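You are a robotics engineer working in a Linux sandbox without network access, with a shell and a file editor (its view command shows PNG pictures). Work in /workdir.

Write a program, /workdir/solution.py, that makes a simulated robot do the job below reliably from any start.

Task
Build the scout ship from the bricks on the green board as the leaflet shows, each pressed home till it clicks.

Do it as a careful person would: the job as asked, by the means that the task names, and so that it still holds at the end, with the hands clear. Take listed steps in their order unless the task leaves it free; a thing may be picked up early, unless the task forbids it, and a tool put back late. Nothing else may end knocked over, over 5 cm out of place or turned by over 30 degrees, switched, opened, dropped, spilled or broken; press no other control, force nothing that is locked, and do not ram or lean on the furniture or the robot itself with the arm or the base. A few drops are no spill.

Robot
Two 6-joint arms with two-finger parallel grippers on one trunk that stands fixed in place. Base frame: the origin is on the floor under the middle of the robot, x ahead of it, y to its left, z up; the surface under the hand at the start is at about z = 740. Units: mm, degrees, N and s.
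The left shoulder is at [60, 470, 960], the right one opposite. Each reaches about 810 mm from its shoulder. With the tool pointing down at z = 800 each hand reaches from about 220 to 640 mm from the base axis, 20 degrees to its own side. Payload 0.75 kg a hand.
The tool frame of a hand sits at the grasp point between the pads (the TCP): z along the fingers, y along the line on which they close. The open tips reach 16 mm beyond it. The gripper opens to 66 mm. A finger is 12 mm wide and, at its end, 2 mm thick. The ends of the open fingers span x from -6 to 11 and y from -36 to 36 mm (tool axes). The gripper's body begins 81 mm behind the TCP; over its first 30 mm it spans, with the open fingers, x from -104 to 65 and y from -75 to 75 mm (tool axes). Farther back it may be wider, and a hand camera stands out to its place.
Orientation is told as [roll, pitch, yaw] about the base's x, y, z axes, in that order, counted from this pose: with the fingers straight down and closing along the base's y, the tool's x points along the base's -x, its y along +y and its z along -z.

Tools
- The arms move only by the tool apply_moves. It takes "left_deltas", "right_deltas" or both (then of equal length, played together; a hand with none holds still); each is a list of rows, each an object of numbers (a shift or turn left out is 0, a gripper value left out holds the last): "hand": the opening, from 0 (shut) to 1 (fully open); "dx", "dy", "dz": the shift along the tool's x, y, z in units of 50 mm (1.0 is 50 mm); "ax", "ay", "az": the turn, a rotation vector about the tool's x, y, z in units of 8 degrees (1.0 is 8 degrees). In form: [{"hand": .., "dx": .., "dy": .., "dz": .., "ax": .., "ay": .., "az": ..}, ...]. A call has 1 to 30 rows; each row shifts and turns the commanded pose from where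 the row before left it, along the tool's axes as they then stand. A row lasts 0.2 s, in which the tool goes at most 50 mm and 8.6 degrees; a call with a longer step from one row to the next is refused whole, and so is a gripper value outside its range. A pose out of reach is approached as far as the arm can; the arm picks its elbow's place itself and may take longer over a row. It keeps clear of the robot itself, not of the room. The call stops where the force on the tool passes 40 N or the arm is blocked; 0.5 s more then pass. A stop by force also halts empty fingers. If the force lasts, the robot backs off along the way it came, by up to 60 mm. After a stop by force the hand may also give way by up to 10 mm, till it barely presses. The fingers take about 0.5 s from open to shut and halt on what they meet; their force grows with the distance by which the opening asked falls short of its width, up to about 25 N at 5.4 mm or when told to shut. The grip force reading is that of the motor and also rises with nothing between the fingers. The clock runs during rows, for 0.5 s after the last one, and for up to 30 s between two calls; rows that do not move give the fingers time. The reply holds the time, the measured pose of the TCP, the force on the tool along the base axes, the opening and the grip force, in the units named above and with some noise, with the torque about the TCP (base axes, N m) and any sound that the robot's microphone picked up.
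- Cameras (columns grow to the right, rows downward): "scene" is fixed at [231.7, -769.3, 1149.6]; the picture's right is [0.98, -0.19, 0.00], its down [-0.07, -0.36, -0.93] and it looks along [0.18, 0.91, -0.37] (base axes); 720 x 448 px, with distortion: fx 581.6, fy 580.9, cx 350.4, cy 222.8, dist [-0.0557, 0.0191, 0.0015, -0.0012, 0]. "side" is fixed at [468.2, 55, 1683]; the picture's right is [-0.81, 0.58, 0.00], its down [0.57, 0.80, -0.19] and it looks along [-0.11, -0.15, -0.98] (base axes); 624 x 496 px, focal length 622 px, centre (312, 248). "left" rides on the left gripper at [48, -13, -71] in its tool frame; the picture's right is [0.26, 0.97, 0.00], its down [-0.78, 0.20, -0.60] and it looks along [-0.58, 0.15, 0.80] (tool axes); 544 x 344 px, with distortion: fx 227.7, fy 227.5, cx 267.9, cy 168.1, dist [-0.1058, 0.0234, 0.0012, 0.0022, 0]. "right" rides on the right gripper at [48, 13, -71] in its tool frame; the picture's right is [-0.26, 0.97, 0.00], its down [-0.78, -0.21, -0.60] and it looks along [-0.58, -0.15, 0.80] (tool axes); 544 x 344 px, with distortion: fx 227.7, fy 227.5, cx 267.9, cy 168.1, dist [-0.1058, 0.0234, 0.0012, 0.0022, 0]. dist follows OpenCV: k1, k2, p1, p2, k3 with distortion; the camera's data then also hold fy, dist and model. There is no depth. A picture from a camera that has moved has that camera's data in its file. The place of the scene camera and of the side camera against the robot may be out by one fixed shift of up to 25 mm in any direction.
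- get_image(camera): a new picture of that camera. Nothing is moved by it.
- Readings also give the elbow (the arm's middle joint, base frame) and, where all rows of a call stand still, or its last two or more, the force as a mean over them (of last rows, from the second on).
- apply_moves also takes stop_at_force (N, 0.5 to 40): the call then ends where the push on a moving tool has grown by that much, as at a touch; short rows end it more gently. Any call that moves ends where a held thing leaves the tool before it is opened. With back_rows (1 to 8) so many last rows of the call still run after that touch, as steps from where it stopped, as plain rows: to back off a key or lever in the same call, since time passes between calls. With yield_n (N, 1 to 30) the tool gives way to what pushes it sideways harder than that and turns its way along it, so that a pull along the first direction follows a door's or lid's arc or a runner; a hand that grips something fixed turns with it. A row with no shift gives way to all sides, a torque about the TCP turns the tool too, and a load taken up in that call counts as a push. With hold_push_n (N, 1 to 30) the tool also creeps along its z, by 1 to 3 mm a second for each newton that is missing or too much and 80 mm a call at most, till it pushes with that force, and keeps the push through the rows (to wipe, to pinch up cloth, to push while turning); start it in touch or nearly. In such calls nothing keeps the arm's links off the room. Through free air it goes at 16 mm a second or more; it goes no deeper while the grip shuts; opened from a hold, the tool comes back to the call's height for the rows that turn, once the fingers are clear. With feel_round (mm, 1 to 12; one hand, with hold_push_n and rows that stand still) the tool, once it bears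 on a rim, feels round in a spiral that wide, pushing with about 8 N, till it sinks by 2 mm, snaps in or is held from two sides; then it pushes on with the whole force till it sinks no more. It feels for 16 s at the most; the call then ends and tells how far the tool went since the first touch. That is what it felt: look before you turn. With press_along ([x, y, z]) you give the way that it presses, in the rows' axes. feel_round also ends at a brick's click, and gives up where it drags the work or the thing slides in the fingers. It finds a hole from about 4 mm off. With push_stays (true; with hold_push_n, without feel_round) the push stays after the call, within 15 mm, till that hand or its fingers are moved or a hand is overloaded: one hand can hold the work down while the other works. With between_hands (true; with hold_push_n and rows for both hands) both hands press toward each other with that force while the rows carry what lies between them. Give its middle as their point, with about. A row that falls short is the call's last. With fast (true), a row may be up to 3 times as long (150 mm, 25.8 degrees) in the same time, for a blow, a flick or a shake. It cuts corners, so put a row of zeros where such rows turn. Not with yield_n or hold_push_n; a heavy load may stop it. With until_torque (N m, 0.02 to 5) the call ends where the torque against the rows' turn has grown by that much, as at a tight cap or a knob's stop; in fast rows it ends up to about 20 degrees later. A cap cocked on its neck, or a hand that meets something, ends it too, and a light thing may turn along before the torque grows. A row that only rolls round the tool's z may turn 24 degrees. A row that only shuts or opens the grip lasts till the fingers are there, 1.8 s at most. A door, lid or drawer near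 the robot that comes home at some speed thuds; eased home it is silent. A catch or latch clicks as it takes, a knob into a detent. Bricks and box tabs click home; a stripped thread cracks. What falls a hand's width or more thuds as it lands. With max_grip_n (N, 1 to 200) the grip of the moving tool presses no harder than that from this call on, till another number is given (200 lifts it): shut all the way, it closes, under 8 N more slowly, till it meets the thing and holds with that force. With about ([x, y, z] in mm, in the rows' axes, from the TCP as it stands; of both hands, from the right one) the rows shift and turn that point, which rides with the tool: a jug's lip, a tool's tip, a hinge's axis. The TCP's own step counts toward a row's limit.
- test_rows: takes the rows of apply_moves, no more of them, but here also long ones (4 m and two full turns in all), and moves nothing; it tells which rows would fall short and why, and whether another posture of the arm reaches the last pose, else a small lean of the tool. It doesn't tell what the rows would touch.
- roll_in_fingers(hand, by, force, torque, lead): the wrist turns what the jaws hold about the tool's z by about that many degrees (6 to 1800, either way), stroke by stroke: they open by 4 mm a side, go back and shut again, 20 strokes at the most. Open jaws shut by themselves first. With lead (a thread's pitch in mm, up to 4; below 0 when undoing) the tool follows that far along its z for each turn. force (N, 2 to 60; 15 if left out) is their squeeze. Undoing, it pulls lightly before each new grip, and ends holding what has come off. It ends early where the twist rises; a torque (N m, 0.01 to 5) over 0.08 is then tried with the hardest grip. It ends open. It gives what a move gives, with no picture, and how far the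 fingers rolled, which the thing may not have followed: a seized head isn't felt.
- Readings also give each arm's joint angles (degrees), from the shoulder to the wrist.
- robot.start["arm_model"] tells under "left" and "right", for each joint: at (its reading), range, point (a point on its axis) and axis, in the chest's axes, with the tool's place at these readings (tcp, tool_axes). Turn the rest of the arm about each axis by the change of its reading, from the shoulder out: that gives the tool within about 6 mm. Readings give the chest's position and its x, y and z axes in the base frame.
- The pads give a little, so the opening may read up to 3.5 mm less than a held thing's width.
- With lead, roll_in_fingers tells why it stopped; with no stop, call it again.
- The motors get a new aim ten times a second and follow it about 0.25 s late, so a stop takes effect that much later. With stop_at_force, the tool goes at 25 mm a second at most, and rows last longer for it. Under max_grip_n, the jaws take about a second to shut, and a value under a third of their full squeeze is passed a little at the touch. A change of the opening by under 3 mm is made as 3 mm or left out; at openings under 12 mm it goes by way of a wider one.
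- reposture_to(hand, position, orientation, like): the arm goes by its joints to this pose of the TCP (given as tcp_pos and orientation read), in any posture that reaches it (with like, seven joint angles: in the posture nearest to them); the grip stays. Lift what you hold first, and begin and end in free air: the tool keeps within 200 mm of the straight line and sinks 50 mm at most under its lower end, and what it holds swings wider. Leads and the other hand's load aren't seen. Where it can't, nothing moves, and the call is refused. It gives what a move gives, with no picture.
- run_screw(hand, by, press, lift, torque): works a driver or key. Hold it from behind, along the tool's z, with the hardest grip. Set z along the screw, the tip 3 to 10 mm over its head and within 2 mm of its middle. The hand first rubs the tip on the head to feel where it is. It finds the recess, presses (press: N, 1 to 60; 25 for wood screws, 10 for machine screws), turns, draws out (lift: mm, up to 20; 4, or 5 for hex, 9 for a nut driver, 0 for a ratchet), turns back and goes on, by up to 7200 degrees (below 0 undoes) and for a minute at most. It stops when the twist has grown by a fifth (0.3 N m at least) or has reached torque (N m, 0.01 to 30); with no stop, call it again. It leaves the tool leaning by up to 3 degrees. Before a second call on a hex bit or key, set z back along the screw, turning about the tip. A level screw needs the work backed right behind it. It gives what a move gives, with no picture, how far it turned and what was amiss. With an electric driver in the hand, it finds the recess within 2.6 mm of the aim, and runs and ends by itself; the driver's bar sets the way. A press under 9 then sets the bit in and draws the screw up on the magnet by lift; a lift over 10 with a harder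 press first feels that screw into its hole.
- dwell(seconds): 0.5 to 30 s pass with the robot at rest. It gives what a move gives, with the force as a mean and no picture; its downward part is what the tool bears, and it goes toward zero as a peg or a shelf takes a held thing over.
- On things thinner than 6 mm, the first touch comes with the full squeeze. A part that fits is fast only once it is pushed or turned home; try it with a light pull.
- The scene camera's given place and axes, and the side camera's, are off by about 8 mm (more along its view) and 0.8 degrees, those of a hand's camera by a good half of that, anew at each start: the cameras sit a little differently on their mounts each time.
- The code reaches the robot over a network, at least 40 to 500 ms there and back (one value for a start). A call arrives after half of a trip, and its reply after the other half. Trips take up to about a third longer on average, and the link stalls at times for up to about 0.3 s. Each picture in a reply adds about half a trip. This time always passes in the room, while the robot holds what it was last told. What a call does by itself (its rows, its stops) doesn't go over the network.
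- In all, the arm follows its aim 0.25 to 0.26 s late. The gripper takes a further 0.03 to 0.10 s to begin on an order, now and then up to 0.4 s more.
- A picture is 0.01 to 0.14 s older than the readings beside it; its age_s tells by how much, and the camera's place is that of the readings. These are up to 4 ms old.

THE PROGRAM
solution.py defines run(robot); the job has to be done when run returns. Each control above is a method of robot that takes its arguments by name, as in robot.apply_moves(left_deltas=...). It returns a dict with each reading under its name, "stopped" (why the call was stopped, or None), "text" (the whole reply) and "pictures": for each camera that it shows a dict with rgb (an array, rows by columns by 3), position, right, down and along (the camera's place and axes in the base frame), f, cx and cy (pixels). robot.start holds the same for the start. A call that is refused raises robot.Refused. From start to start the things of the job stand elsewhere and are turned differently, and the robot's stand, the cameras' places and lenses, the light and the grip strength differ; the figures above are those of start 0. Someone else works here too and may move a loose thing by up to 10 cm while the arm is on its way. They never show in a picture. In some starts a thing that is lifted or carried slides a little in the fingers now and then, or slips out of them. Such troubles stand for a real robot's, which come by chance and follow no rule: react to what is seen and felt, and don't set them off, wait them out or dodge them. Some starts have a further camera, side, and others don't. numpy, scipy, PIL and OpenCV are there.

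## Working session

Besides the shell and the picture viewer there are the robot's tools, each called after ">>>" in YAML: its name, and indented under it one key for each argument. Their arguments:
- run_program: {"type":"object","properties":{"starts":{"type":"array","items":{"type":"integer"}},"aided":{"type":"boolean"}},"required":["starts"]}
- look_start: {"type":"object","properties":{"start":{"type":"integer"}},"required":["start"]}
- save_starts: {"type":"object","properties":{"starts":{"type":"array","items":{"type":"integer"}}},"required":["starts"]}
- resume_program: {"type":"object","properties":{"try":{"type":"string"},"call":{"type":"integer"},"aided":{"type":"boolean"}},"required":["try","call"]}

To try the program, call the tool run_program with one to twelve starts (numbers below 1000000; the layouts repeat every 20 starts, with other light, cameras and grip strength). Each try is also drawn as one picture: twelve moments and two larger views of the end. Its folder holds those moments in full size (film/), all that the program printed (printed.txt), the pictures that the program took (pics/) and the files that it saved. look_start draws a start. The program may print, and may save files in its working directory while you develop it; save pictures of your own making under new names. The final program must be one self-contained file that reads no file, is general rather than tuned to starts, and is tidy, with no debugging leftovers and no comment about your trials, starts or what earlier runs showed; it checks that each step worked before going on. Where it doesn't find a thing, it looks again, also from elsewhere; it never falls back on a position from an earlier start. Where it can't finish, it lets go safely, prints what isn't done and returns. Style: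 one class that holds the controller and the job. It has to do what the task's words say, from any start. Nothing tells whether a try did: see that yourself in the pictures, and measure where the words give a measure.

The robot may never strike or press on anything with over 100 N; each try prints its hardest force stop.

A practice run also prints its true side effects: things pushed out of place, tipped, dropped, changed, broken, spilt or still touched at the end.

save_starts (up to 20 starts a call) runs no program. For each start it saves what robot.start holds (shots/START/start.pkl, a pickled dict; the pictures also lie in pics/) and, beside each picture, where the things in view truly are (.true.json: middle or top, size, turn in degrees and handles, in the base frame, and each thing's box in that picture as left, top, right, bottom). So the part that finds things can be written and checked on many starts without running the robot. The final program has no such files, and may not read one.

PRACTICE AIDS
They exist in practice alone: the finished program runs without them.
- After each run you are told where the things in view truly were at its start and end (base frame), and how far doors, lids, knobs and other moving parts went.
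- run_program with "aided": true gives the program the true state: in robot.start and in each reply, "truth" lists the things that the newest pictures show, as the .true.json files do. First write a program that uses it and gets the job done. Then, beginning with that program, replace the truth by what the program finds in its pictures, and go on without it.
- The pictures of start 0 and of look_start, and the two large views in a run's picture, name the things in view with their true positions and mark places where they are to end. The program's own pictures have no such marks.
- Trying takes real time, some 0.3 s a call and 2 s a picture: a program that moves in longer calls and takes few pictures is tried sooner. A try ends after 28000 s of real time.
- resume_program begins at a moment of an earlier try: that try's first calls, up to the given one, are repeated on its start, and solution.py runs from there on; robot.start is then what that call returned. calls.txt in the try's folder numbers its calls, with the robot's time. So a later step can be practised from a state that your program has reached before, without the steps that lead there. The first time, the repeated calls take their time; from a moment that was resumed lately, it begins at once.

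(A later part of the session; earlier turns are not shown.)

```bash
cd /workdir; ls -t runs | head -2; cut -c1-130 runs/021*/o.txt | sed -e "s/{'b.*}//"
```

```text
021_start0
020_start0
  view 100 t=70 r  [ 429.51 -108.33  -90.18  360.21 -109.43   81.74] 11
      seen [-3.03  0.55 28.21  0.2   0.14  0.11]
#### F 7 (0, 2.5)
      t=71 [-0.22  1.66 11.1  -0.02 -0.04  0.16] [-0.1, -0.8, 0.6] 14.7
  view 101 t=71 r  [ 429.57 -108.31  -90.18  360.13 -109.15   81.76] 11
      seen [-0.39  1.65 11.11 -0.04 -0.13  0.13]
      t=72 [-0.37  1.49  4.79 -0.05 -0.13  0.12] [-0.2, 0.0, 0.7] 14.7
      t=73 [-0.32  2.44  4.01  0.05 -0.02  0.12] [-1.6, -2.2, -0.4] 14.7
      t=74 [ 0.19  2.38  1.11  0.04 -0.01  0.01] [-2.5, -3.0, 4.3] 14.7
      t=75 [ 0.7   2.12  1.   -0.07 -0.01 -0.19] [-1.7, -3.6, 12.3] 14.7
      t=76 [ 0.72  2.02  1.   -0.07 -0.01 -0.19] [-2.7, -3.7, 13.4] 14.7
      t=77 [ 0.72  2.02  1.   -0.07 -0.01 -0.19] [-3.7, -4.6, 11.9] 14.7
      t=78 [ 0.68  2.02  1.02 -0.07  0.09 -0.19] [-3.9, -4.1, 11.0] 14.7
  view 102 t=78 r  [ 429.64 -108.29  -90.17  360.05 -109.11   81.81] 11
      seen [ 0.76  1.97  0.96 -0.08  0.03 -0.24]
      t=80 [ 0.87  1.88  0.86 -0.08  0.03 -0.24] [-3.5, -4.7, 11.1] 14.7
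      t=80 [ 1.1   1.7   0.86 -0.08  0.03 -0.14] [-6.0, -5.0, 13.7] 14.7
      t=82 [ 1.21  1.62  0.76 -0.08  0.03 -0.14] [-4.5, -4.3, 12.8] 14.7
  view 103 t=82 r  [ 429.67 -108.29  -90.17  360.08 -108.94   81.82] 11
      seen [ 1.09  1.66  0.78 -0.08 -0.01 -0.14]
      t=83 [ 1.2   1.57  0.78 -0.08 -0.01 -0.14] [-4.2, -4.2, 12.6] 14.7
      t=84 [ 1.2   1.57  0.78 -0.08 -0.01 -0.14] [-3.9, -4.6, 12.2] 14.7
      t=85 [ 2.13  0.84  0.8   0.02 -0.01 -0.04] [-5.4, -4.9, 12.3] 14.7
  view 104 t=85 r  [ 429.69 -108.3   -90.17  360.15 -108.88   81.74] 11
      seen [ 2.11  0.88  0.82  0.   -0.03  0.03]
      t=86 [ 2.33  0.71  0.83  0.   -0.03  0.03] [-4.9, -4.8, 13.6] 14.7
      t=87 [ 2.33  0.71  0.83  0.   -0.03  0.03] [-3.6, -3.4, 12.4] 14.7
      t=88 [ 2.95 -0.11  0.83  0.01 -0.03  0.14] [-5.0, -4.5, 13.7] 14.7
  view 105 t=88 r  [ 429.71 -108.32  -90.16  360.43 -108.81   81.75] 11
      seen [ 2.88  0.18  0.86  0.02 -0.04  0.13]
      t=89 [ 2.88  0.18  0.86  0.02 -0.04  0.13] [-5.5, -3.6, 12.4] 14.7
      t=90 [ 2.89  0.08  0.86  0.02 -0.05  0.23] [-5.6, -4.2, 12.3] 14.7
      t=91 [ 3.02  0.02  0.87  0.13 -0.05  0.43] [-5.8, -4.7, 11.3] 14.7
  view 106 t=91 r  [ 429.73 -108.33  -90.16  360.39 -108.73   81.8 ] 11
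      seen [ 2.95  0.01  0.89  0.13 -0.04  0.37]
      t=92 [ 3.08 -0.18  0.89  0.13 -0.05  0.37] [-5.0, -4.2, 10.8] 14.7
      t=93 [ 3.56 -0.71  0.9   0.13 -0.05  0.38] [-3.9, -3.0, 11.6] 14.7
      t=94 [ 3.57 -0.8   0.9   0.13 -0.04  0.28] [-5.6, -3.2, 11.1] 14.7
  view 107 t=94 r  [ 429.77 -108.35  -90.16  360.55 -108.64   81.71] 11
      seen [ 3.49 -0.64  0.9   0.14 -0.04  0.36]
      t=96 [ 1.66 -0.2  16.73 -0.05 -0.04 -0.12] [1.4, 1.8, -2.4] 14.7
#### F 7 (2.5, 0)
      t=96 [ 1.52 -0.03 11.93  0.04  0.06  0.07] [-1.6, -2.3, 0.9] 14.7
  view 108 t=96 r  [ 429.74 -108.4   -90.16  360.35 -108.49   81.7 ] 11
      seen [ 1.4  -0.3  11.84  0.07  0.13  0.1 ]
      t=98 [3.24 0.04 5.95 0.16 0.23 0.2 ] [-2.2, -2.1, 1.0] 14.7
      t=98 [ 4.16 -0.92  8.06 -0.52 -0.57 -0.34] [2.1, 2.6, -1.3] 14.7
      t=99 [ 1.41  1.07  5.51  0.05  0.15 -0.21] [-2.2, -2.8, 0.5] 14.7
      t=100 [ 1.89  0.65  4.42  0.16  0.14 -0.01] [-2.4, -1.6, 0.3] 14.7
      t=101 [ 3.96 -0.8   5.66 -0.13 -0.17 -0.02] [-0.6, -0.4, -2.4] 14.7
      t=102 [ 5.15 -1.92  7.79 -0.3  -0.59  0.07] [1.1, 1.9, -2.6] 14.7
      t=103 [ 3.19 -1.73  1.1  -0.34 -0.27 -0.24] [-1.3, -1.0, 5.1] 14.7
      t=104 [ 3.3  -1.73  1.   -0.33 -0.28 -0.04] [1.0, 1.2, 12.5] 14.7
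      t=105 [ 3.3  -1.73  0.9  -0.33 -0.27 -0.04] [2.4, 0.5, 13.7] 14.7
      t=106 [ 3.34 -1.72  0.88 -0.32 -0.38 -0.04] [1.6, 0.8, 14.5] 14.7
      t=107 [ 3.24 -1.74  0.88 -0.32 -0.38 -0.04] [1.7, 2.1, 13.8] 14.7
  view 109 t=107 r  [ 429.76 -108.43  -90.16  360.35 -108.71   81.81] 11
      seen [ 3.48 -1.67  0.95 -0.34 -0.38 -0.16]
      t=108 [ 3.48 -1.67  0.95 -0.34 -0.38 -0.16] [1.9, 2.1, 15.1] 14.7
      t=109 [ 3.49 -1.61  0.93 -0.44 -0.48 -0.17] [2.3, 3.9, 14.1] 14.7
      t=110 [ 3.42 -1.54  0.91 -0.43 -0.59  0.03] [3.0, 4.3, 13.8] 14.7
  view 110 t=110 r  [ 429.79 -108.46  -90.15  360.3  -108.72   81.76] 11
      seen [ 3.5  -1.6   0.92 -0.44 -0.6   0.08]
      t=112 [ 3.5  -1.6   0.92 -0.44 -0.6   0.08] [3.2, 4.8, 12.6] 14.7
      t=112 [ 3.21 -1.44  0.9  -0.43 -0.7   0.07] [4.3, 5.2, 11.2] 14.7
      t=114 [ 3.1  -1.35  0.9  -0.43 -0.7   0.07] [3.5, 4.8, 10.5] 14.7
  view 111 t=114 r  [ 429.82 -108.47  -90.15  360.38 -108.49   81.72] 11
      seen [ 2.88 -1.31  0.89 -0.43 -0.68  0.11]
      t=115 [ 2.8  -1.27  0.96 -0.53 -0.78  0.1 ] [3.2, 6.6, 11.5] 14.7
      t=116 [ 2.7  -1.29  0.96 -0.53 -0.79  0.2 ] [2.8, 4.9, 12.2] 14.7
      t=117 [ 1.86 -1.    1.05 -0.53 -0.79  0.2 ] [3.7, 5.4, 11.5] 14.7
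  view 112 t=117 r  [ 429.85 -108.5   -90.15  360.41 -108.73   81.76] 11
      seen [ 2.13 -0.92  1.02 -0.52 -0.79  0.16]
      t=118 [ 1.92 -0.85  1.02 -0.52 -0.79  0.16] [3.5, 6.3, 11.8] 14.7
      t=119 [ 1.71 -0.78  1.02 -0.52 -0.79  0.16] [4.2, 4.8, 12.4] 14.7
      t=120 [ 0.72 -0.07  0.52 -0.42 -0.78  0.16] [3.5, 5.8, 11.8] 14.7
  view 113 t=120 r  [ 429.84 -108.51  -90.14  360.03 -108.87   81.92] 11
      seen [ 0.99 -0.45  0.48 -0.45 -0.79  0.01]
      t=121 [ 0.89 -0.46  0.48 -0.45 -0.79  0.01] [3.6, 6.1, 12.1] 14.7
      t=122 [ 0.85 -0.42  0.44 -0.54 -0.99 -0.  ] [3.9, 7.1, 10.9] 14.7
      t=123 [ 0.75 -0.43  0.44 -0.54 -0.99 -0.  ] [4.0, 6.7, 10.8] 14.7
  view 114 t=123 r  [ 429.85 -108.53  -90.14  359.98 -109.06   81.95] 11
      seen [ 1.   -0.49  0.41 -0.56 -0.99 -0.03]
      t=124 [-2.29 -4.16 14.42  0.01  0.21 -0.36] [0.0, -0.9, -2.7] 14.7
#### F 12 (0, -2.5)
      t=125 [ 0.78 -3.41 11.52 -0.17 -0.3   0.03] [-2.0, -1.6, 1.4] 14.7
  view 115 t=125 r  [ 429.89 -108.55  -90.13  361.58 -107.42   81.98] 11
      seen [-1.08 -2.01 11.55 -0.14 -0.3  -0.  ]
      t=126 [ 0.59 -2.8   3.91 -0.07  0.12 -0.1 ] [-1.4, -2.8, 0.7] 14.8
      t=127 [ 0.75 -3.03  4.68 -0.16  0.    0.09] [1.0, 1.5, -3.3] 14.7
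      t=128 [ 1.3  -3.15  6.28 -0.15 -0.1   0.1 ] [2.2, 3.6, -1.0] 14.7
      t=129 [-1.   -1.86  1.65  0.33  0.22  0.01] [-1.9, -2.0, 0.8] 14.7
      t=130 [-0.24 -2.75  5.54  0.03  0.22 -0.1 ] [2.0, 1.4, -1.7] 14.7
      t=131 [ 1.29 -1.86  0.69  0.14 -0.08 -0.  ] [0.0, -0.7, 5.0] 14.7
      t=132 [ 1.41 -1.9   0.36  0.05 -0.18 -0.01] [1.1, -0.2, 17.4] 14.7
      t=133 [ 1.41 -1.9   0.36  0.05 -0.18 -0.01] [0.7, 1.0, 17.5] 14.7
      t=134 [ 1.41 -1.9   0.36  0.05 -0.18 -0.01] [1.9, -0.1, 17.3] 14.7
      t=135 [ 1.45 -1.89  0.34  0.05 -0.29 -0.01] [1.8, 1.3, 17.9] 14.7
  view 116 t=135 r  [ 429.9  -108.7   -90.13  363.28 -107.05   82.08] 11
      seen [ 0.91 -0.18  0.65  0.07 -0.17 -0.08]
      t=136 [ 0.89 -0.08  0.65  0.07 -0.17 -0.08] [2.0, 1.0, 17.1] 14.7
      t=137 [ 0.88 -0.12  0.64 -0.03 -0.17 -0.18] [1.3, 2.0, 16.5] 14.7
      t=138 [ 0.88 -0.12  0.64 -0.03 -0.17 -0.18] [2.5, 1.2, 17.0] 14.7
  view 117 t=138 r  [ 429.91 -108.84  -90.13  363.35 -106.9    82.01] 11
      seen [ 0.86 -0.09  0.78 -0.   -0.11 -0.07]
      t=139 [ 0.84  0.01  0.78 -0.   -0.11 -0.07] [3.0, 2.1, 16.7] 14.7
      t=140 [ 0.86  0.06  0.75 -0.1  -0.21 -0.08] [3.3, 2.2, 16.2] 14.7
      t=141 [ 0.86  0.06  0.75 -0.1  -0.21 -0.08] [4.2, 2.0, 15.9] 14.7
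  view 118 t=141 r  [ 429.93 -108.95  -90.12  363.25 -106.72   82.04] 11
      seen [ 0.82 -0.08  0.83 -0.08 -0.15 -0.08]
      t=142 [ 0.81  0.01  0.83 -0.08 -0.15 -0.08] [4.9, 2.8, 16.0] 14.7
      t=143 [ 0.53  0.18  0.77 -0.27 -0.36 -0.09] [5.7, 5.0, 13.2] 14.7
      t=144 [ 0.53  0.18  0.77 -0.27 -0.36 -0.09] [6.4, 4.3, 13.5] 14.7
  view 119 t=144 r  [ 429.92 -109.05  -90.11  363.02 -106.83   82.05] 11
      seen [ 0.8  -0.08  0.85 -0.26 -0.33 -0.07]
      t=146 [ 0.8   0.08  0.82 -0.37 -0.42 -0.18] [6.6, 5.5, 13.1] 14.7
      t=147 [ 0.69  0.17  0.82 -0.37 -0.42 -0.18] [6.4, 4.6, 13.5] 14.7
      t=148 [ 0.68  0.26  0.82 -0.37 -0.42 -0.18] [6.6, 4.9, 13.7] 14.7
  view 120 t=148 r  [ 429.92 -109.13  -90.1   362.78 -106.78   81.98] 11
      seen [ 0.79 -0.06  0.88 -0.37 -0.4  -0.09]
      t=149 [ 0.67  0.02  0.88 -0.37 -0.4  -0.09] [8.0, 5.1, 13.3] 14.7
      t=150 [ 0.59 -0.09  0.88 -0.37 -0.4  -0.09] [5.9, 5.8, 12.8] 14.7
      t=151 [ 0.57  0.02  0.88 -0.37 -0.4  -0.19] [6.8, 4.7, 12.7] 14.7
  view 121 t=151 r  [ 429.9  -109.22  -90.1   362.78 -106.86   81.89] 11
      seen [ 0.77 -0.04  0.92 -0.37 -0.38 -0.08]
      t=152 [-0.97  0.38 14.26 -0.05 -0.09  0.16] [0.0, -0.2, -2.3] 14.7
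#### F 3 (-2.5, 0)
      t=153 [-2.04 -0.28 10.66  0.14 -0.08 -0.13] [0.1, -0.6, 0.1] 14.7
  view 122 t=153 r  [ 429.86 -109.2   -90.1   361.28 -107.87   81.74] 11
      seen [-0.94 -1.68 10.55  0.17 -0.06 -0.  ]
      t=154 [-2.02 -0.51  5.1   0.05 -0.05 -0.12] [0.5, 0.2, 1.0] 14.7
      t=155 [-1.53 -0.16  7.04 -0.46 -0.15 -0.14] [2.3, 2.9, -2.3] 14.7
      t=156 [-2.49  0.02  5.46 -0.15 -0.16  0.07] [-1.7, -1.3, 1.2] 14.7
      t=157 [-2.8   0.13  1.08  0.05 -0.05 -0.03] [-3.1, -3.6, 5.1] 14.7
      t=159 [-2.64  0.1   1.07  0.16 -0.15 -0.03] [-2.1, -1.5, 5.1] 14.7
      t=160 [-2.65  0.05  1.1   0.25 -0.04 -0.02] [-3.6, -3.1, 8.0] 14.7
      t=161 [-2.54 -0.04  1.1   0.26 -0.04 -0.02] [-2.7, -3.3, 6.5] 14.7
      t=162 [-2.53  0.01  1.12  0.36 -0.04 -0.01] [-2.8, -4.2, 6.2] 14.7
  view 123 t=162 r  [ 429.88 -109.28  -90.1   360.76 -111.01   81.83] 11
      seen [ 0.77 -0.12  1.    0.35 -0.04 -0.09]
      t=163 [ 0.77 -0.12  1.    0.35 -0.04 -0.09] [-3.1, -3.7, 7.1] 14.7
      t=164 [ 0.81 -0.17  0.94  0.44  0.17 -0.08] [-3.6, -5.0, 7.5] 14.7
      t=165 [ 0.88 -0.26  0.96  0.43  0.27 -0.08] [-5.6, -6.5, 8.8] 14.7
  view 124 t=165 r  [ 429.91 -109.35  -90.09  360.95 -110.84   81.85] 11
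      seen [ 0.77 -0.1   0.93  0.45  0.27 -0.1 ]
      t=166 [ 0.8  -0.44  0.96  0.55  0.37 -0.19] [-6.7, -7.8, 10.6] 14.7
      t=167 [ 0.91 -0.52  0.97  0.55  0.37 -0.19] [-6.0, -6.3, 10.1] 14.7
      t=168 [ 1.43 -0.81  0.8   0.64  0.48 -0.18] [-6.6, -8.3, 11.2] 14.7
  view 125 t=168 r  [ 429.95 -109.42  -90.09  361.69 -110.26   81.78] 11
      seen [ 0.8  -0.15  0.85  0.65  0.47 -0.11]
      t=169 [ 1.01 -0.22  0.85  0.65  0.47 -0.11] [-5.6, -8.0, 11.7] 14.7
      t=170 [ 1.11 -0.2   0.85  0.65  0.47 -0.11] [-5.1, -8.4, 11.2] 14.7
      t=171 [ 2.18 -0.75  0.86  0.65  0.48 -0.2 ] [-6.4, -8.4, 10.7] 14.7
  view 126 t=171 r  [ 430.   -109.51  -90.08  362.57 -108.91   81.68] 11
      seen [ 0.78 -0.06  0.92  0.67  0.5  -0.09]
      t=172 [ 1.35 -0.58  0.83  0.67  0.5  -0.09] [-5.4, -8.3, 12.2] 14.7
      t=173 [ 1.77 -0.73  0.83  0.67  0.5  -0.09] [-6.3, -9.5, 11.3] 14.7
      t=174 [ 1.88 -0.8   0.83  0.67  0.5  -0.19] [-5.3, -8.4, 10.8] 14.7
  view 127 t=174 r  [ 430.05 -109.62  -90.08  363.47 -107.86   81.59] 11
      seen [ 0.78 -0.03  0.91  0.67  0.53 -0.09]
      t=175 [ 0.89 -0.12  0.91  0.68  0.53 -0.09] [-5.7, -7.3, 10.9] 14.7
      t=176 [ 1.   -0.2   0.91  0.68  0.53 -0.09] [-5.2, -7.5, 10.4] 14.7
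      t=177 [ 1.1  -0.19  0.91  0.68  0.53 -0.09] [-5.3, -8.7, 11.4] 14.7
  view 128 t=177 r  [ 430.1  -109.72  -90.08  363.64 -107.47   81.6 ] 11
      seen [ 0.76 -0.03  0.97  0.68  0.55 -0.1 ]
      t=179 [ 2.41  3.18 15.29  0.    0.12  0.4 ] [2.0, 2.6, -1.1] 14.7
```

```bash
cd /workdir && wc -l src/*.py dev/*.py && cat src/a_geometry.py src/b_vision.py
```

```text
   126 src/a_geometry.py
   171 src/b_vision.py
   145 src/c_belief.py
   332 src/d_bricks.py
   156 src/e_room.py
   675 src/f_job.py
    12 dev/a1.py
    17 dev/a2.py
    33 dev/base.py
    20 dev/cal1.py
    11 dev/col.py
    29 dev/col2.py
    11 dev/crops.py
    25 dev/e1.py
    27 dev/e2.py
    34 dev/e3.py
    44 dev/e4.py
    37 dev/e5.py
    19 dev/e6.py
    35 dev/e7.py
    74 dev/fing.py
    11 dev/grid.py
    22 dev/k1.py
    22 dev/k2.py
    23 dev/ld.py
    79 dev/log.py
    66 dev/m0.py
    10 dev/mont.py
    27 dev/ov.py
    41 dev/p1.py
    10 dev/plat.py
    13 dev/s2.py
     7 dev/show.py
    11 dev/summ.py
     9 dev/sv.py
    18 dev/t1.py
    11 dev/t2.py
    27 dev/t3.py
    10 dev/t4.py
    38 dev/t5.py
     9 dev/t6.py
    14 dev/t7.py
    73 dev/v0.py
    42 dev/x1.py
    12 dev/x2.py
    16 dev/x3.py
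     4 dev/xrun.py
  2658 total
"""Builds the scout ship from the loose bricks, guided by the two hand cameras.

Units are mm, degrees and N. A pose is a 4 x 4 matrix. A brick's frame lies in the
middle of its underside, with x along its length or the way its slope faces.
"""
from itertools import product
from types import SimpleNamespace as Record

import cv2
import numpy as np
from scipy.spatial.transform import Rotation

# ---------------------------------------------------------------- frames


def turn(vector):
    return cv2.Rodrigues(np.radians(np.array(vector, float)))[0]


def about_x(angle):
    return turn([angle, 0, 0])


def about_y(angle):
    return turn([0, angle, 0])


def about_z(angle):
    return turn([0, 0, angle])


def frame(rotation=np.eye(3), origin=(0, 0, 0)):
    pose = np.eye(4)
    pose[:3, :3], pose[:3, 3] = rotation, origin
    return pose


def shifted(x=0, y=0, z=0):
    return frame(origin=(x, y, z))


def inverse(pose):
    return frame(pose[:3, :3].T, -pose[:3, :3].T @ pose[:3, 3])


def moved(step):
    """The pose made by a shift and a rotation vector."""
    return frame(turn(step[3:]), step[:3])


def step_between(first, second):
    """The shift and rotation vector that lead from one pose to another, in the first's axes."""
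    change = inverse(first) @ second
    return np.r_[change[:3, 3], Rotation.from_matrix(change[:3, :3]).as_rotvec(degrees=True)]


def carry(pose, points):
    return points @ pose[:3, :3].T + pose[:3, 3]


def unit(vectors):
    return vectors / np.maximum(np.linalg.norm(vectors, axis=-1, keepdims=True), 1e-9)


def angle_between(first, second):
    return np.degrees(np.arccos(np.clip(unit(first) @ unit(second), -1, 1)))


def tilt_of(pose):
    return angle_between(pose[:3, 2], UP)


def heading_of(pose):
    return np.degrees(np.arctan2(pose[1, 0], pose[0, 0]))


def box_distance(points, half):
    """Signed distance of points from a box centred on the origin."""
    beyond = np.abs(points[..., :len(half)]) - half
    return np.linalg.norm(np.maximum(beyond, 0), axis=-1) + np.minimum(beyond.max(-1), 0)


UP = np.array([0., 0., 1.])
DOWN = np.diag([-1., 1., -1.])

# ---------------------------------------------------------------- the arms

HANDS = ("left", "right")
SHOULDER = {"left": np.array([60., 470., 960.]), "right": np.array([60., -470., 960.])}
UPPER_ARM, UPPER_ARM_BEND, FOREARM, WRIST_TO_TCP = 305.82, 11.2, 300., 199.8
MOUNT = {"left": moved([48.05, -12.7, -71.8, -31.15, -23.97, 72.43]),
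         "right": moved([48.15, 12.9, -71.1, -25.68, -33.38, 100.8])}
FULL_OPENING, TIP = 66., 16.


def forward(hand, joints):
    base, shoulder, elbow, twist, pitch, roll = joints
    swing = about_z(base)
    forearm = swing @ about_y(shoulder + elbow)
    wrist = UPPER_ARM * swing @ about_y(shoulder + UPPER_ARM_BEND)[:, 2] + FOREARM * forearm[:, 2]
    tool = forearm @ about_z(twist) @ about_y(pitch) @ about_z(roll)
    return frame(tool, SHOULDER[hand] + wrist + WRIST_TO_TCP * tool[:, 2])


def backward(hand, pose):
    """The elbow-up joint angles that reach a pose, or None."""
    wrist = pose[:3, 3] - WRIST_TO_TCP * pose[:3, 2] - SHOULDER[hand]
    span = np.linalg.norm(wrist)
    if not 100 < span < UPPER_ARM + FOREARM:
        return None
    base = np.degrees(np.arctan2(wrist[1], wrist[0]))
    slant = angle_between(wrist, UP)
    squares = UPPER_ARM ** 2 - FOREARM ** 2
    upper = slant - np.degrees(np.arccos((span ** 2 + squares) / (2 * UPPER_ARM * span)))
    fore = slant + np.degrees(np.arccos((span ** 2 - squares) / (2 * FOREARM * span)))
    rest = (about_z(base) @ about_y(fore)).T @ pose[:3, :3]
    wrist_angles = np.degrees([np.arctan2(rest[1, 2], rest[0, 2]), np.arccos(np.clip(rest[2, 2], -1, 1)),
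                               np.arctan2(rest[2, 1], -rest[2, 0])])
    return np.r_[base, upper - UPPER_ARM_BEND, fore - upper + UPPER_ARM_BEND, wrist_angles]


def finger_points(opening, side, heights):
    """Corners of one finger's cross-sections at these distances behind its tip (tool axes)."""
    return np.array([[x, side * (opening / 2 + y), TIP - h] for h in heights
                     for x in (9.43 + .204 * h, -.31 - .36 * h) for y in (.1 * h, 2.2 + .422 * h)])

# ---------------------------------------------------------------- pictures

MAT_COLOUR = np.array([.70, 1., .865])


def make_view(picture, hand, joints, opening):
    focal = np.array([picture["f"], picture.get("fy", picture["f"])], float)
    return Record(hand=hand, joints=joints, opening=opening, rgb=picture["rgb"].astype(np.float32), focal=focal,
                  centre=np.array([picture["cx"], picture["cy"]], float) - .5,
                  lens=np.array(picture.get("dist", np.zeros(5)), float))


def project(view, points):
    """Pixels of points given in the camera's axes."""
    depth = np.maximum(points[..., 2], 1.)
    x, y = points[..., 0] / depth, points[..., 1] / depth
    r = np.minimum(x * x + y * y, 4)
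    k1, k2, p1, p2, k3 = view.lens
    gain = 1 + r * (k1 + r * (k2 + r * k3))
    bent = np.stack([x * gain + 2 * p1 * x * y + p2 * (r + 2 * x * x),
                     y * gain + 2 * p2 * x * y + p1 * (r + 2 * y * y)], -1)
    return bent * view.focal + view.centre


def sight_lines(view, pixels):
    """Unit directions, in the camera's axes, of pixels."""
    flat = ((pixels - view.centre) / view.focal).reshape(-1, 1, 2)
    flat = cv2.undistortPoints(flat, np.eye(3), view.lens).reshape(pixels.shape)
    return unit(np.concatenate([flat, np.ones_like(flat[..., :1])], -1))


def sample(image, pixels, outside=None):
    places = pixels.reshape(-1, pixels.shape[-2], 2).astype(np.float32)
    border = dict(borderMode=cv2.BORDER_REPLICATE) if outside is None else dict(borderValue=outside)
    return cv2.remap(image, places, None, cv2.INTER_LINEAR, **border).reshape(pixels.shape[:-1] + image.shape[2:])


def mat_colour(rgb):
    """Colour of the greenest large patch of a picture, and the share of the picture that it covers."""
    smooth = cv2.blur(rgb, (5, 5))[::2, ::2].reshape(-1, 3)
    lit = smooth[smooth[:, 1] > 45]
    if len(lit) < 500:
        return MAT_COLOUR * 128, 0.
    green = np.log(lit + 5) @ [-.75, 1, -.25]
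    patch = green > np.percentile(green, 96) - .1
    return np.median(lit[patch], 0), patch.sum() / len(smooth) * (np.median(green[patch]) > .08)


def balance(view, mat):
    """Adds maps of redness, blueness, brightness and greenness, freed of the camera's colour cast."""
    level = np.log(cv2.GaussianBlur(view.rgb, (0, 0), .6) * (MAT_COLOUR / mat).astype(np.float32) + .05)
    view.red, view.blue = level[..., 0] - level[..., 1], level[..., 2] - level[..., 1]
    view.green = -.75 * view.red - .25 * view.blue
    view.bright = level.max(-1)
    on_mat = (np.abs(view.green - .27) < .06) & (np.abs(view.blue + .13) < .1)
    if on_mat.sum() > 2000:
        view.bright -= np.median(view.bright[on_mat])


def cover(mask, view, points, margin=2):
    """Paints the outline of a convex body (camera axes) into a mask."""
    outline = cv2.convexHull(np.round(np.clip(project(view, points), -3000, 3000)).astype(np.int32))
    cv2.fillConvexPoly(mask, outline, 1)
    if margin:
        cv2.polylines(mask, [outline], True, 1, 2 * margin)


def paint_slab(mask, view, seen, half, value=1):
    """Paints a flat rectangle into a mask, as far as it lies in front of the camera."""
    pixels = np.stack(np.meshgrid(*[np.arange(0., size, 2) + .5 for size in mask.shape[::-1]]), -1)
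    eye, lines = inverse(seen)[:3, 3], sight_lines(view, pixels) @ seen[:3, :3]
    inside = box_distance(eye + lines * eye[2] / np.maximum(-lines[..., 2:], 1e-6), half) < 0
    mask[cv2.resize(inside.astype(np.uint8), mask.shape[::-1]) > 0] = value


def finger_mask(view, mount):
    mask = np.zeros(view.rgb.shape[:2], np.float32)
    for side in (-1, 1):
        cover(mask, view, carry(inverse(mount), finger_points(view.opening, side, (0, 40, 80))))
        knuckle = np.array([[x, side * (view.opening / 2 + y), z]
                            for x, y, z in product((-30, 0, 22), (8, 38), (-32, -50, -75))])
        cover(mask, view, carry(inverse(mount), knuckle))
    return mask


def edge_pixels(view, seen, edges):
    """Pixels of edge samples and their normals, which point away from the body."""
    pixels = project(view, carry(seen, edges.points))
    along = unit(project(view, carry(seen, edges.points + .2 * edges.along)) - pixels)
    normals = along[:, ::-1] * [1, -1]
    outward = project(view, carry(seen, edges.points + .2 * edges.outward)) - pixels
    return pixels, normals * np.where((outward * normals).sum(1) < 0, -1, 1)[:, None]


def strongest_step(image, pixels, normals, reach):
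    """Offset and size of the best edge along each normal: a fall of a plain map, any change of a colour one."""
    offsets = np.arange(-reach - 1.5, reach + 1.51, .5)
    across = normals[:, None, None, ::-1] * [1, -1] * np.array([-1., 0., 1.])[:, None]
    profile = sample(image, pixels[:, None, None] + offsets[:, None, None] * normals[:, None, None] + across).mean(2)
    fall = profile[:, :-4] - profile[:, 4:]
    if fall.ndim == 3:
        fall = np.linalg.norm(fall, axis=-1)
    best, rows = fall[:, 1:-1].argmax(1) + 1, np.arange(len(fall))
    before, peak, after = fall[rows, best - 1], fall[rows, best], fall[rows, best + 1]
    fine = np.clip((before - after) / np.minimum(before - 2 * peak + after, -1e-6), -1, 1) / 4
    return offsets[best + 2] + fine, peak * (peak >= np.maximum(before, after))


def edge_terms(view, image, seen, edges, reach, least, hidden):
    """Normal equations for a step of the pose `seen` (thing in camera) that lays its edges on the picture's."""
    pixels, normals = edge_pixels(view, seen, edges)
    offsets, strength = strongest_step(image, pixels, normals, reach)
    free = sample(hidden, np.stack([pixels, pixels + (offsets + 2)[:, None] * normals,
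                                    pixels + (offsets - 2)[:, None] * normals]), 1).max(0) < .1
    nudges = np.concatenate([np.broadcast_to(np.eye(3)[:, None], (3, len(pixels), 3)),
                             np.radians(np.cross(np.eye(3)[:, None], edges.points))])
    slopes = ((project(view, carry(seen, edges.points + .01 * nudges)) - pixels) * normals).sum(-1).T / .01
    found = free & (strength > least)
    weights = found * edges.weight / (1 + (offsets / (.4 * reach)) ** 2) ** 2
    return Record(matrix=slopes.T @ (slopes * weights[:, None]), vector=slopes.T @ (weights * offsets),
                  free=free.sum(), hits=(found & (np.abs(offsets) < 1)).sum())


def slab_edges(half, levels, eye, spacing, noise):
    """Samples on the outline of a flat rectangle; `levels` are its heights on the sides away from and toward `eye`."""
    points, along, outward = [], [], []
    for axis, side in product((0, 1), (-1, 1)):
        normal, tangent = np.eye(3)[axis] * side, np.eye(3)[1 - axis]
        level = levels[int(eye @ normal > half[axis])]
        for t in np.arange(spacing, half[1 - axis], spacing):
            points += [normal * half[axis] + tangent * t * sign + UP * level for sign in (-1, 1)]
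            along += [tangent] * 2
            outward += [normal] * 2
    return Record(points=np.array(points), along=np.array(along), outward=np.array(outward), weight=noise ** -2)


def finger_edges(opening):
    """Samples on the outline of both fingertips as the hand's camera sees them (tool axes)."""
    points, along, outward = [], [], []
    for side in (-1, 1):
        corners = finger_points(opening, side, (0, 28))
        for first, last, count, away in ((0, 2, 7, [0, 0, 1]), (1, 5, 14, [1, side * .3, .4]),
                                         (2, 6, 14, [-1, -side * .3, .4])):
            span = corners[last] - corners[first]
            points += [corners[first] + span * t for t in np.linspace(.15, .85, count)]
            along += [unit(span)] * count
            outward += [away] * count
    return Record(points=np.array(points), along=np.array(along), outward=np.array(outward, float), weight=2.)


def fit_mount(views):
    """The camera's pose in the tool frame, from where the fingertips show; None if they aren't found."""
    nominal, first = MOUNT[views[0].hand], views[0]
    shade = cv2.GaussianBlur(np.clip(first.bright, -1.1, -.2), (0, 0), 1.5)
    shifts = np.stack(np.meshgrid(*[np.arange(-45., 46., 1.5)] * 2), -1).reshape(-1, 1, 2)
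    guesses = []
    for depth in range(-20, 21, 4):
        pixels, normals = edge_pixels(first, inverse(nominal @ shifted(z=depth)), finger_edges(first.opening))
        score = (sample(shade, shifts + pixels + 2.5 * normals) - sample(shade, shifts + pixels - 2.5 * normals)).sum(1)
        slide = -shifts[score.argmax(), 0] * (90 - depth) / first.focal
        guesses.append((score.max(), nominal @ shifted(*slide, depth)))
    mount = max(guesses, key=lambda guess: guess[0])[1]
    prior = np.diag(np.repeat([8., .4], 3) ** -2.)
    for reach in (8, 6, 4, 3, 2, 2, 2):
        terms = [edge_terms(view, -view.rgb.mean(-1), inverse(mount), finger_edges(view.opening), reach, 10,
                            np.zeros_like(view.bright)) for view in views]
        off = step_between(np.eye(4), mount @ inverse(nominal))
        step = np.linalg.solve(sum(t.matrix for t in terms) + prior, sum(t.vector for t in terms) + prior @ off)
        mount = inverse(moved(step)) @ mount
    return mount if sum(t.hits for t in terms) > .5 * sum(t.free for t in terms) else None
```

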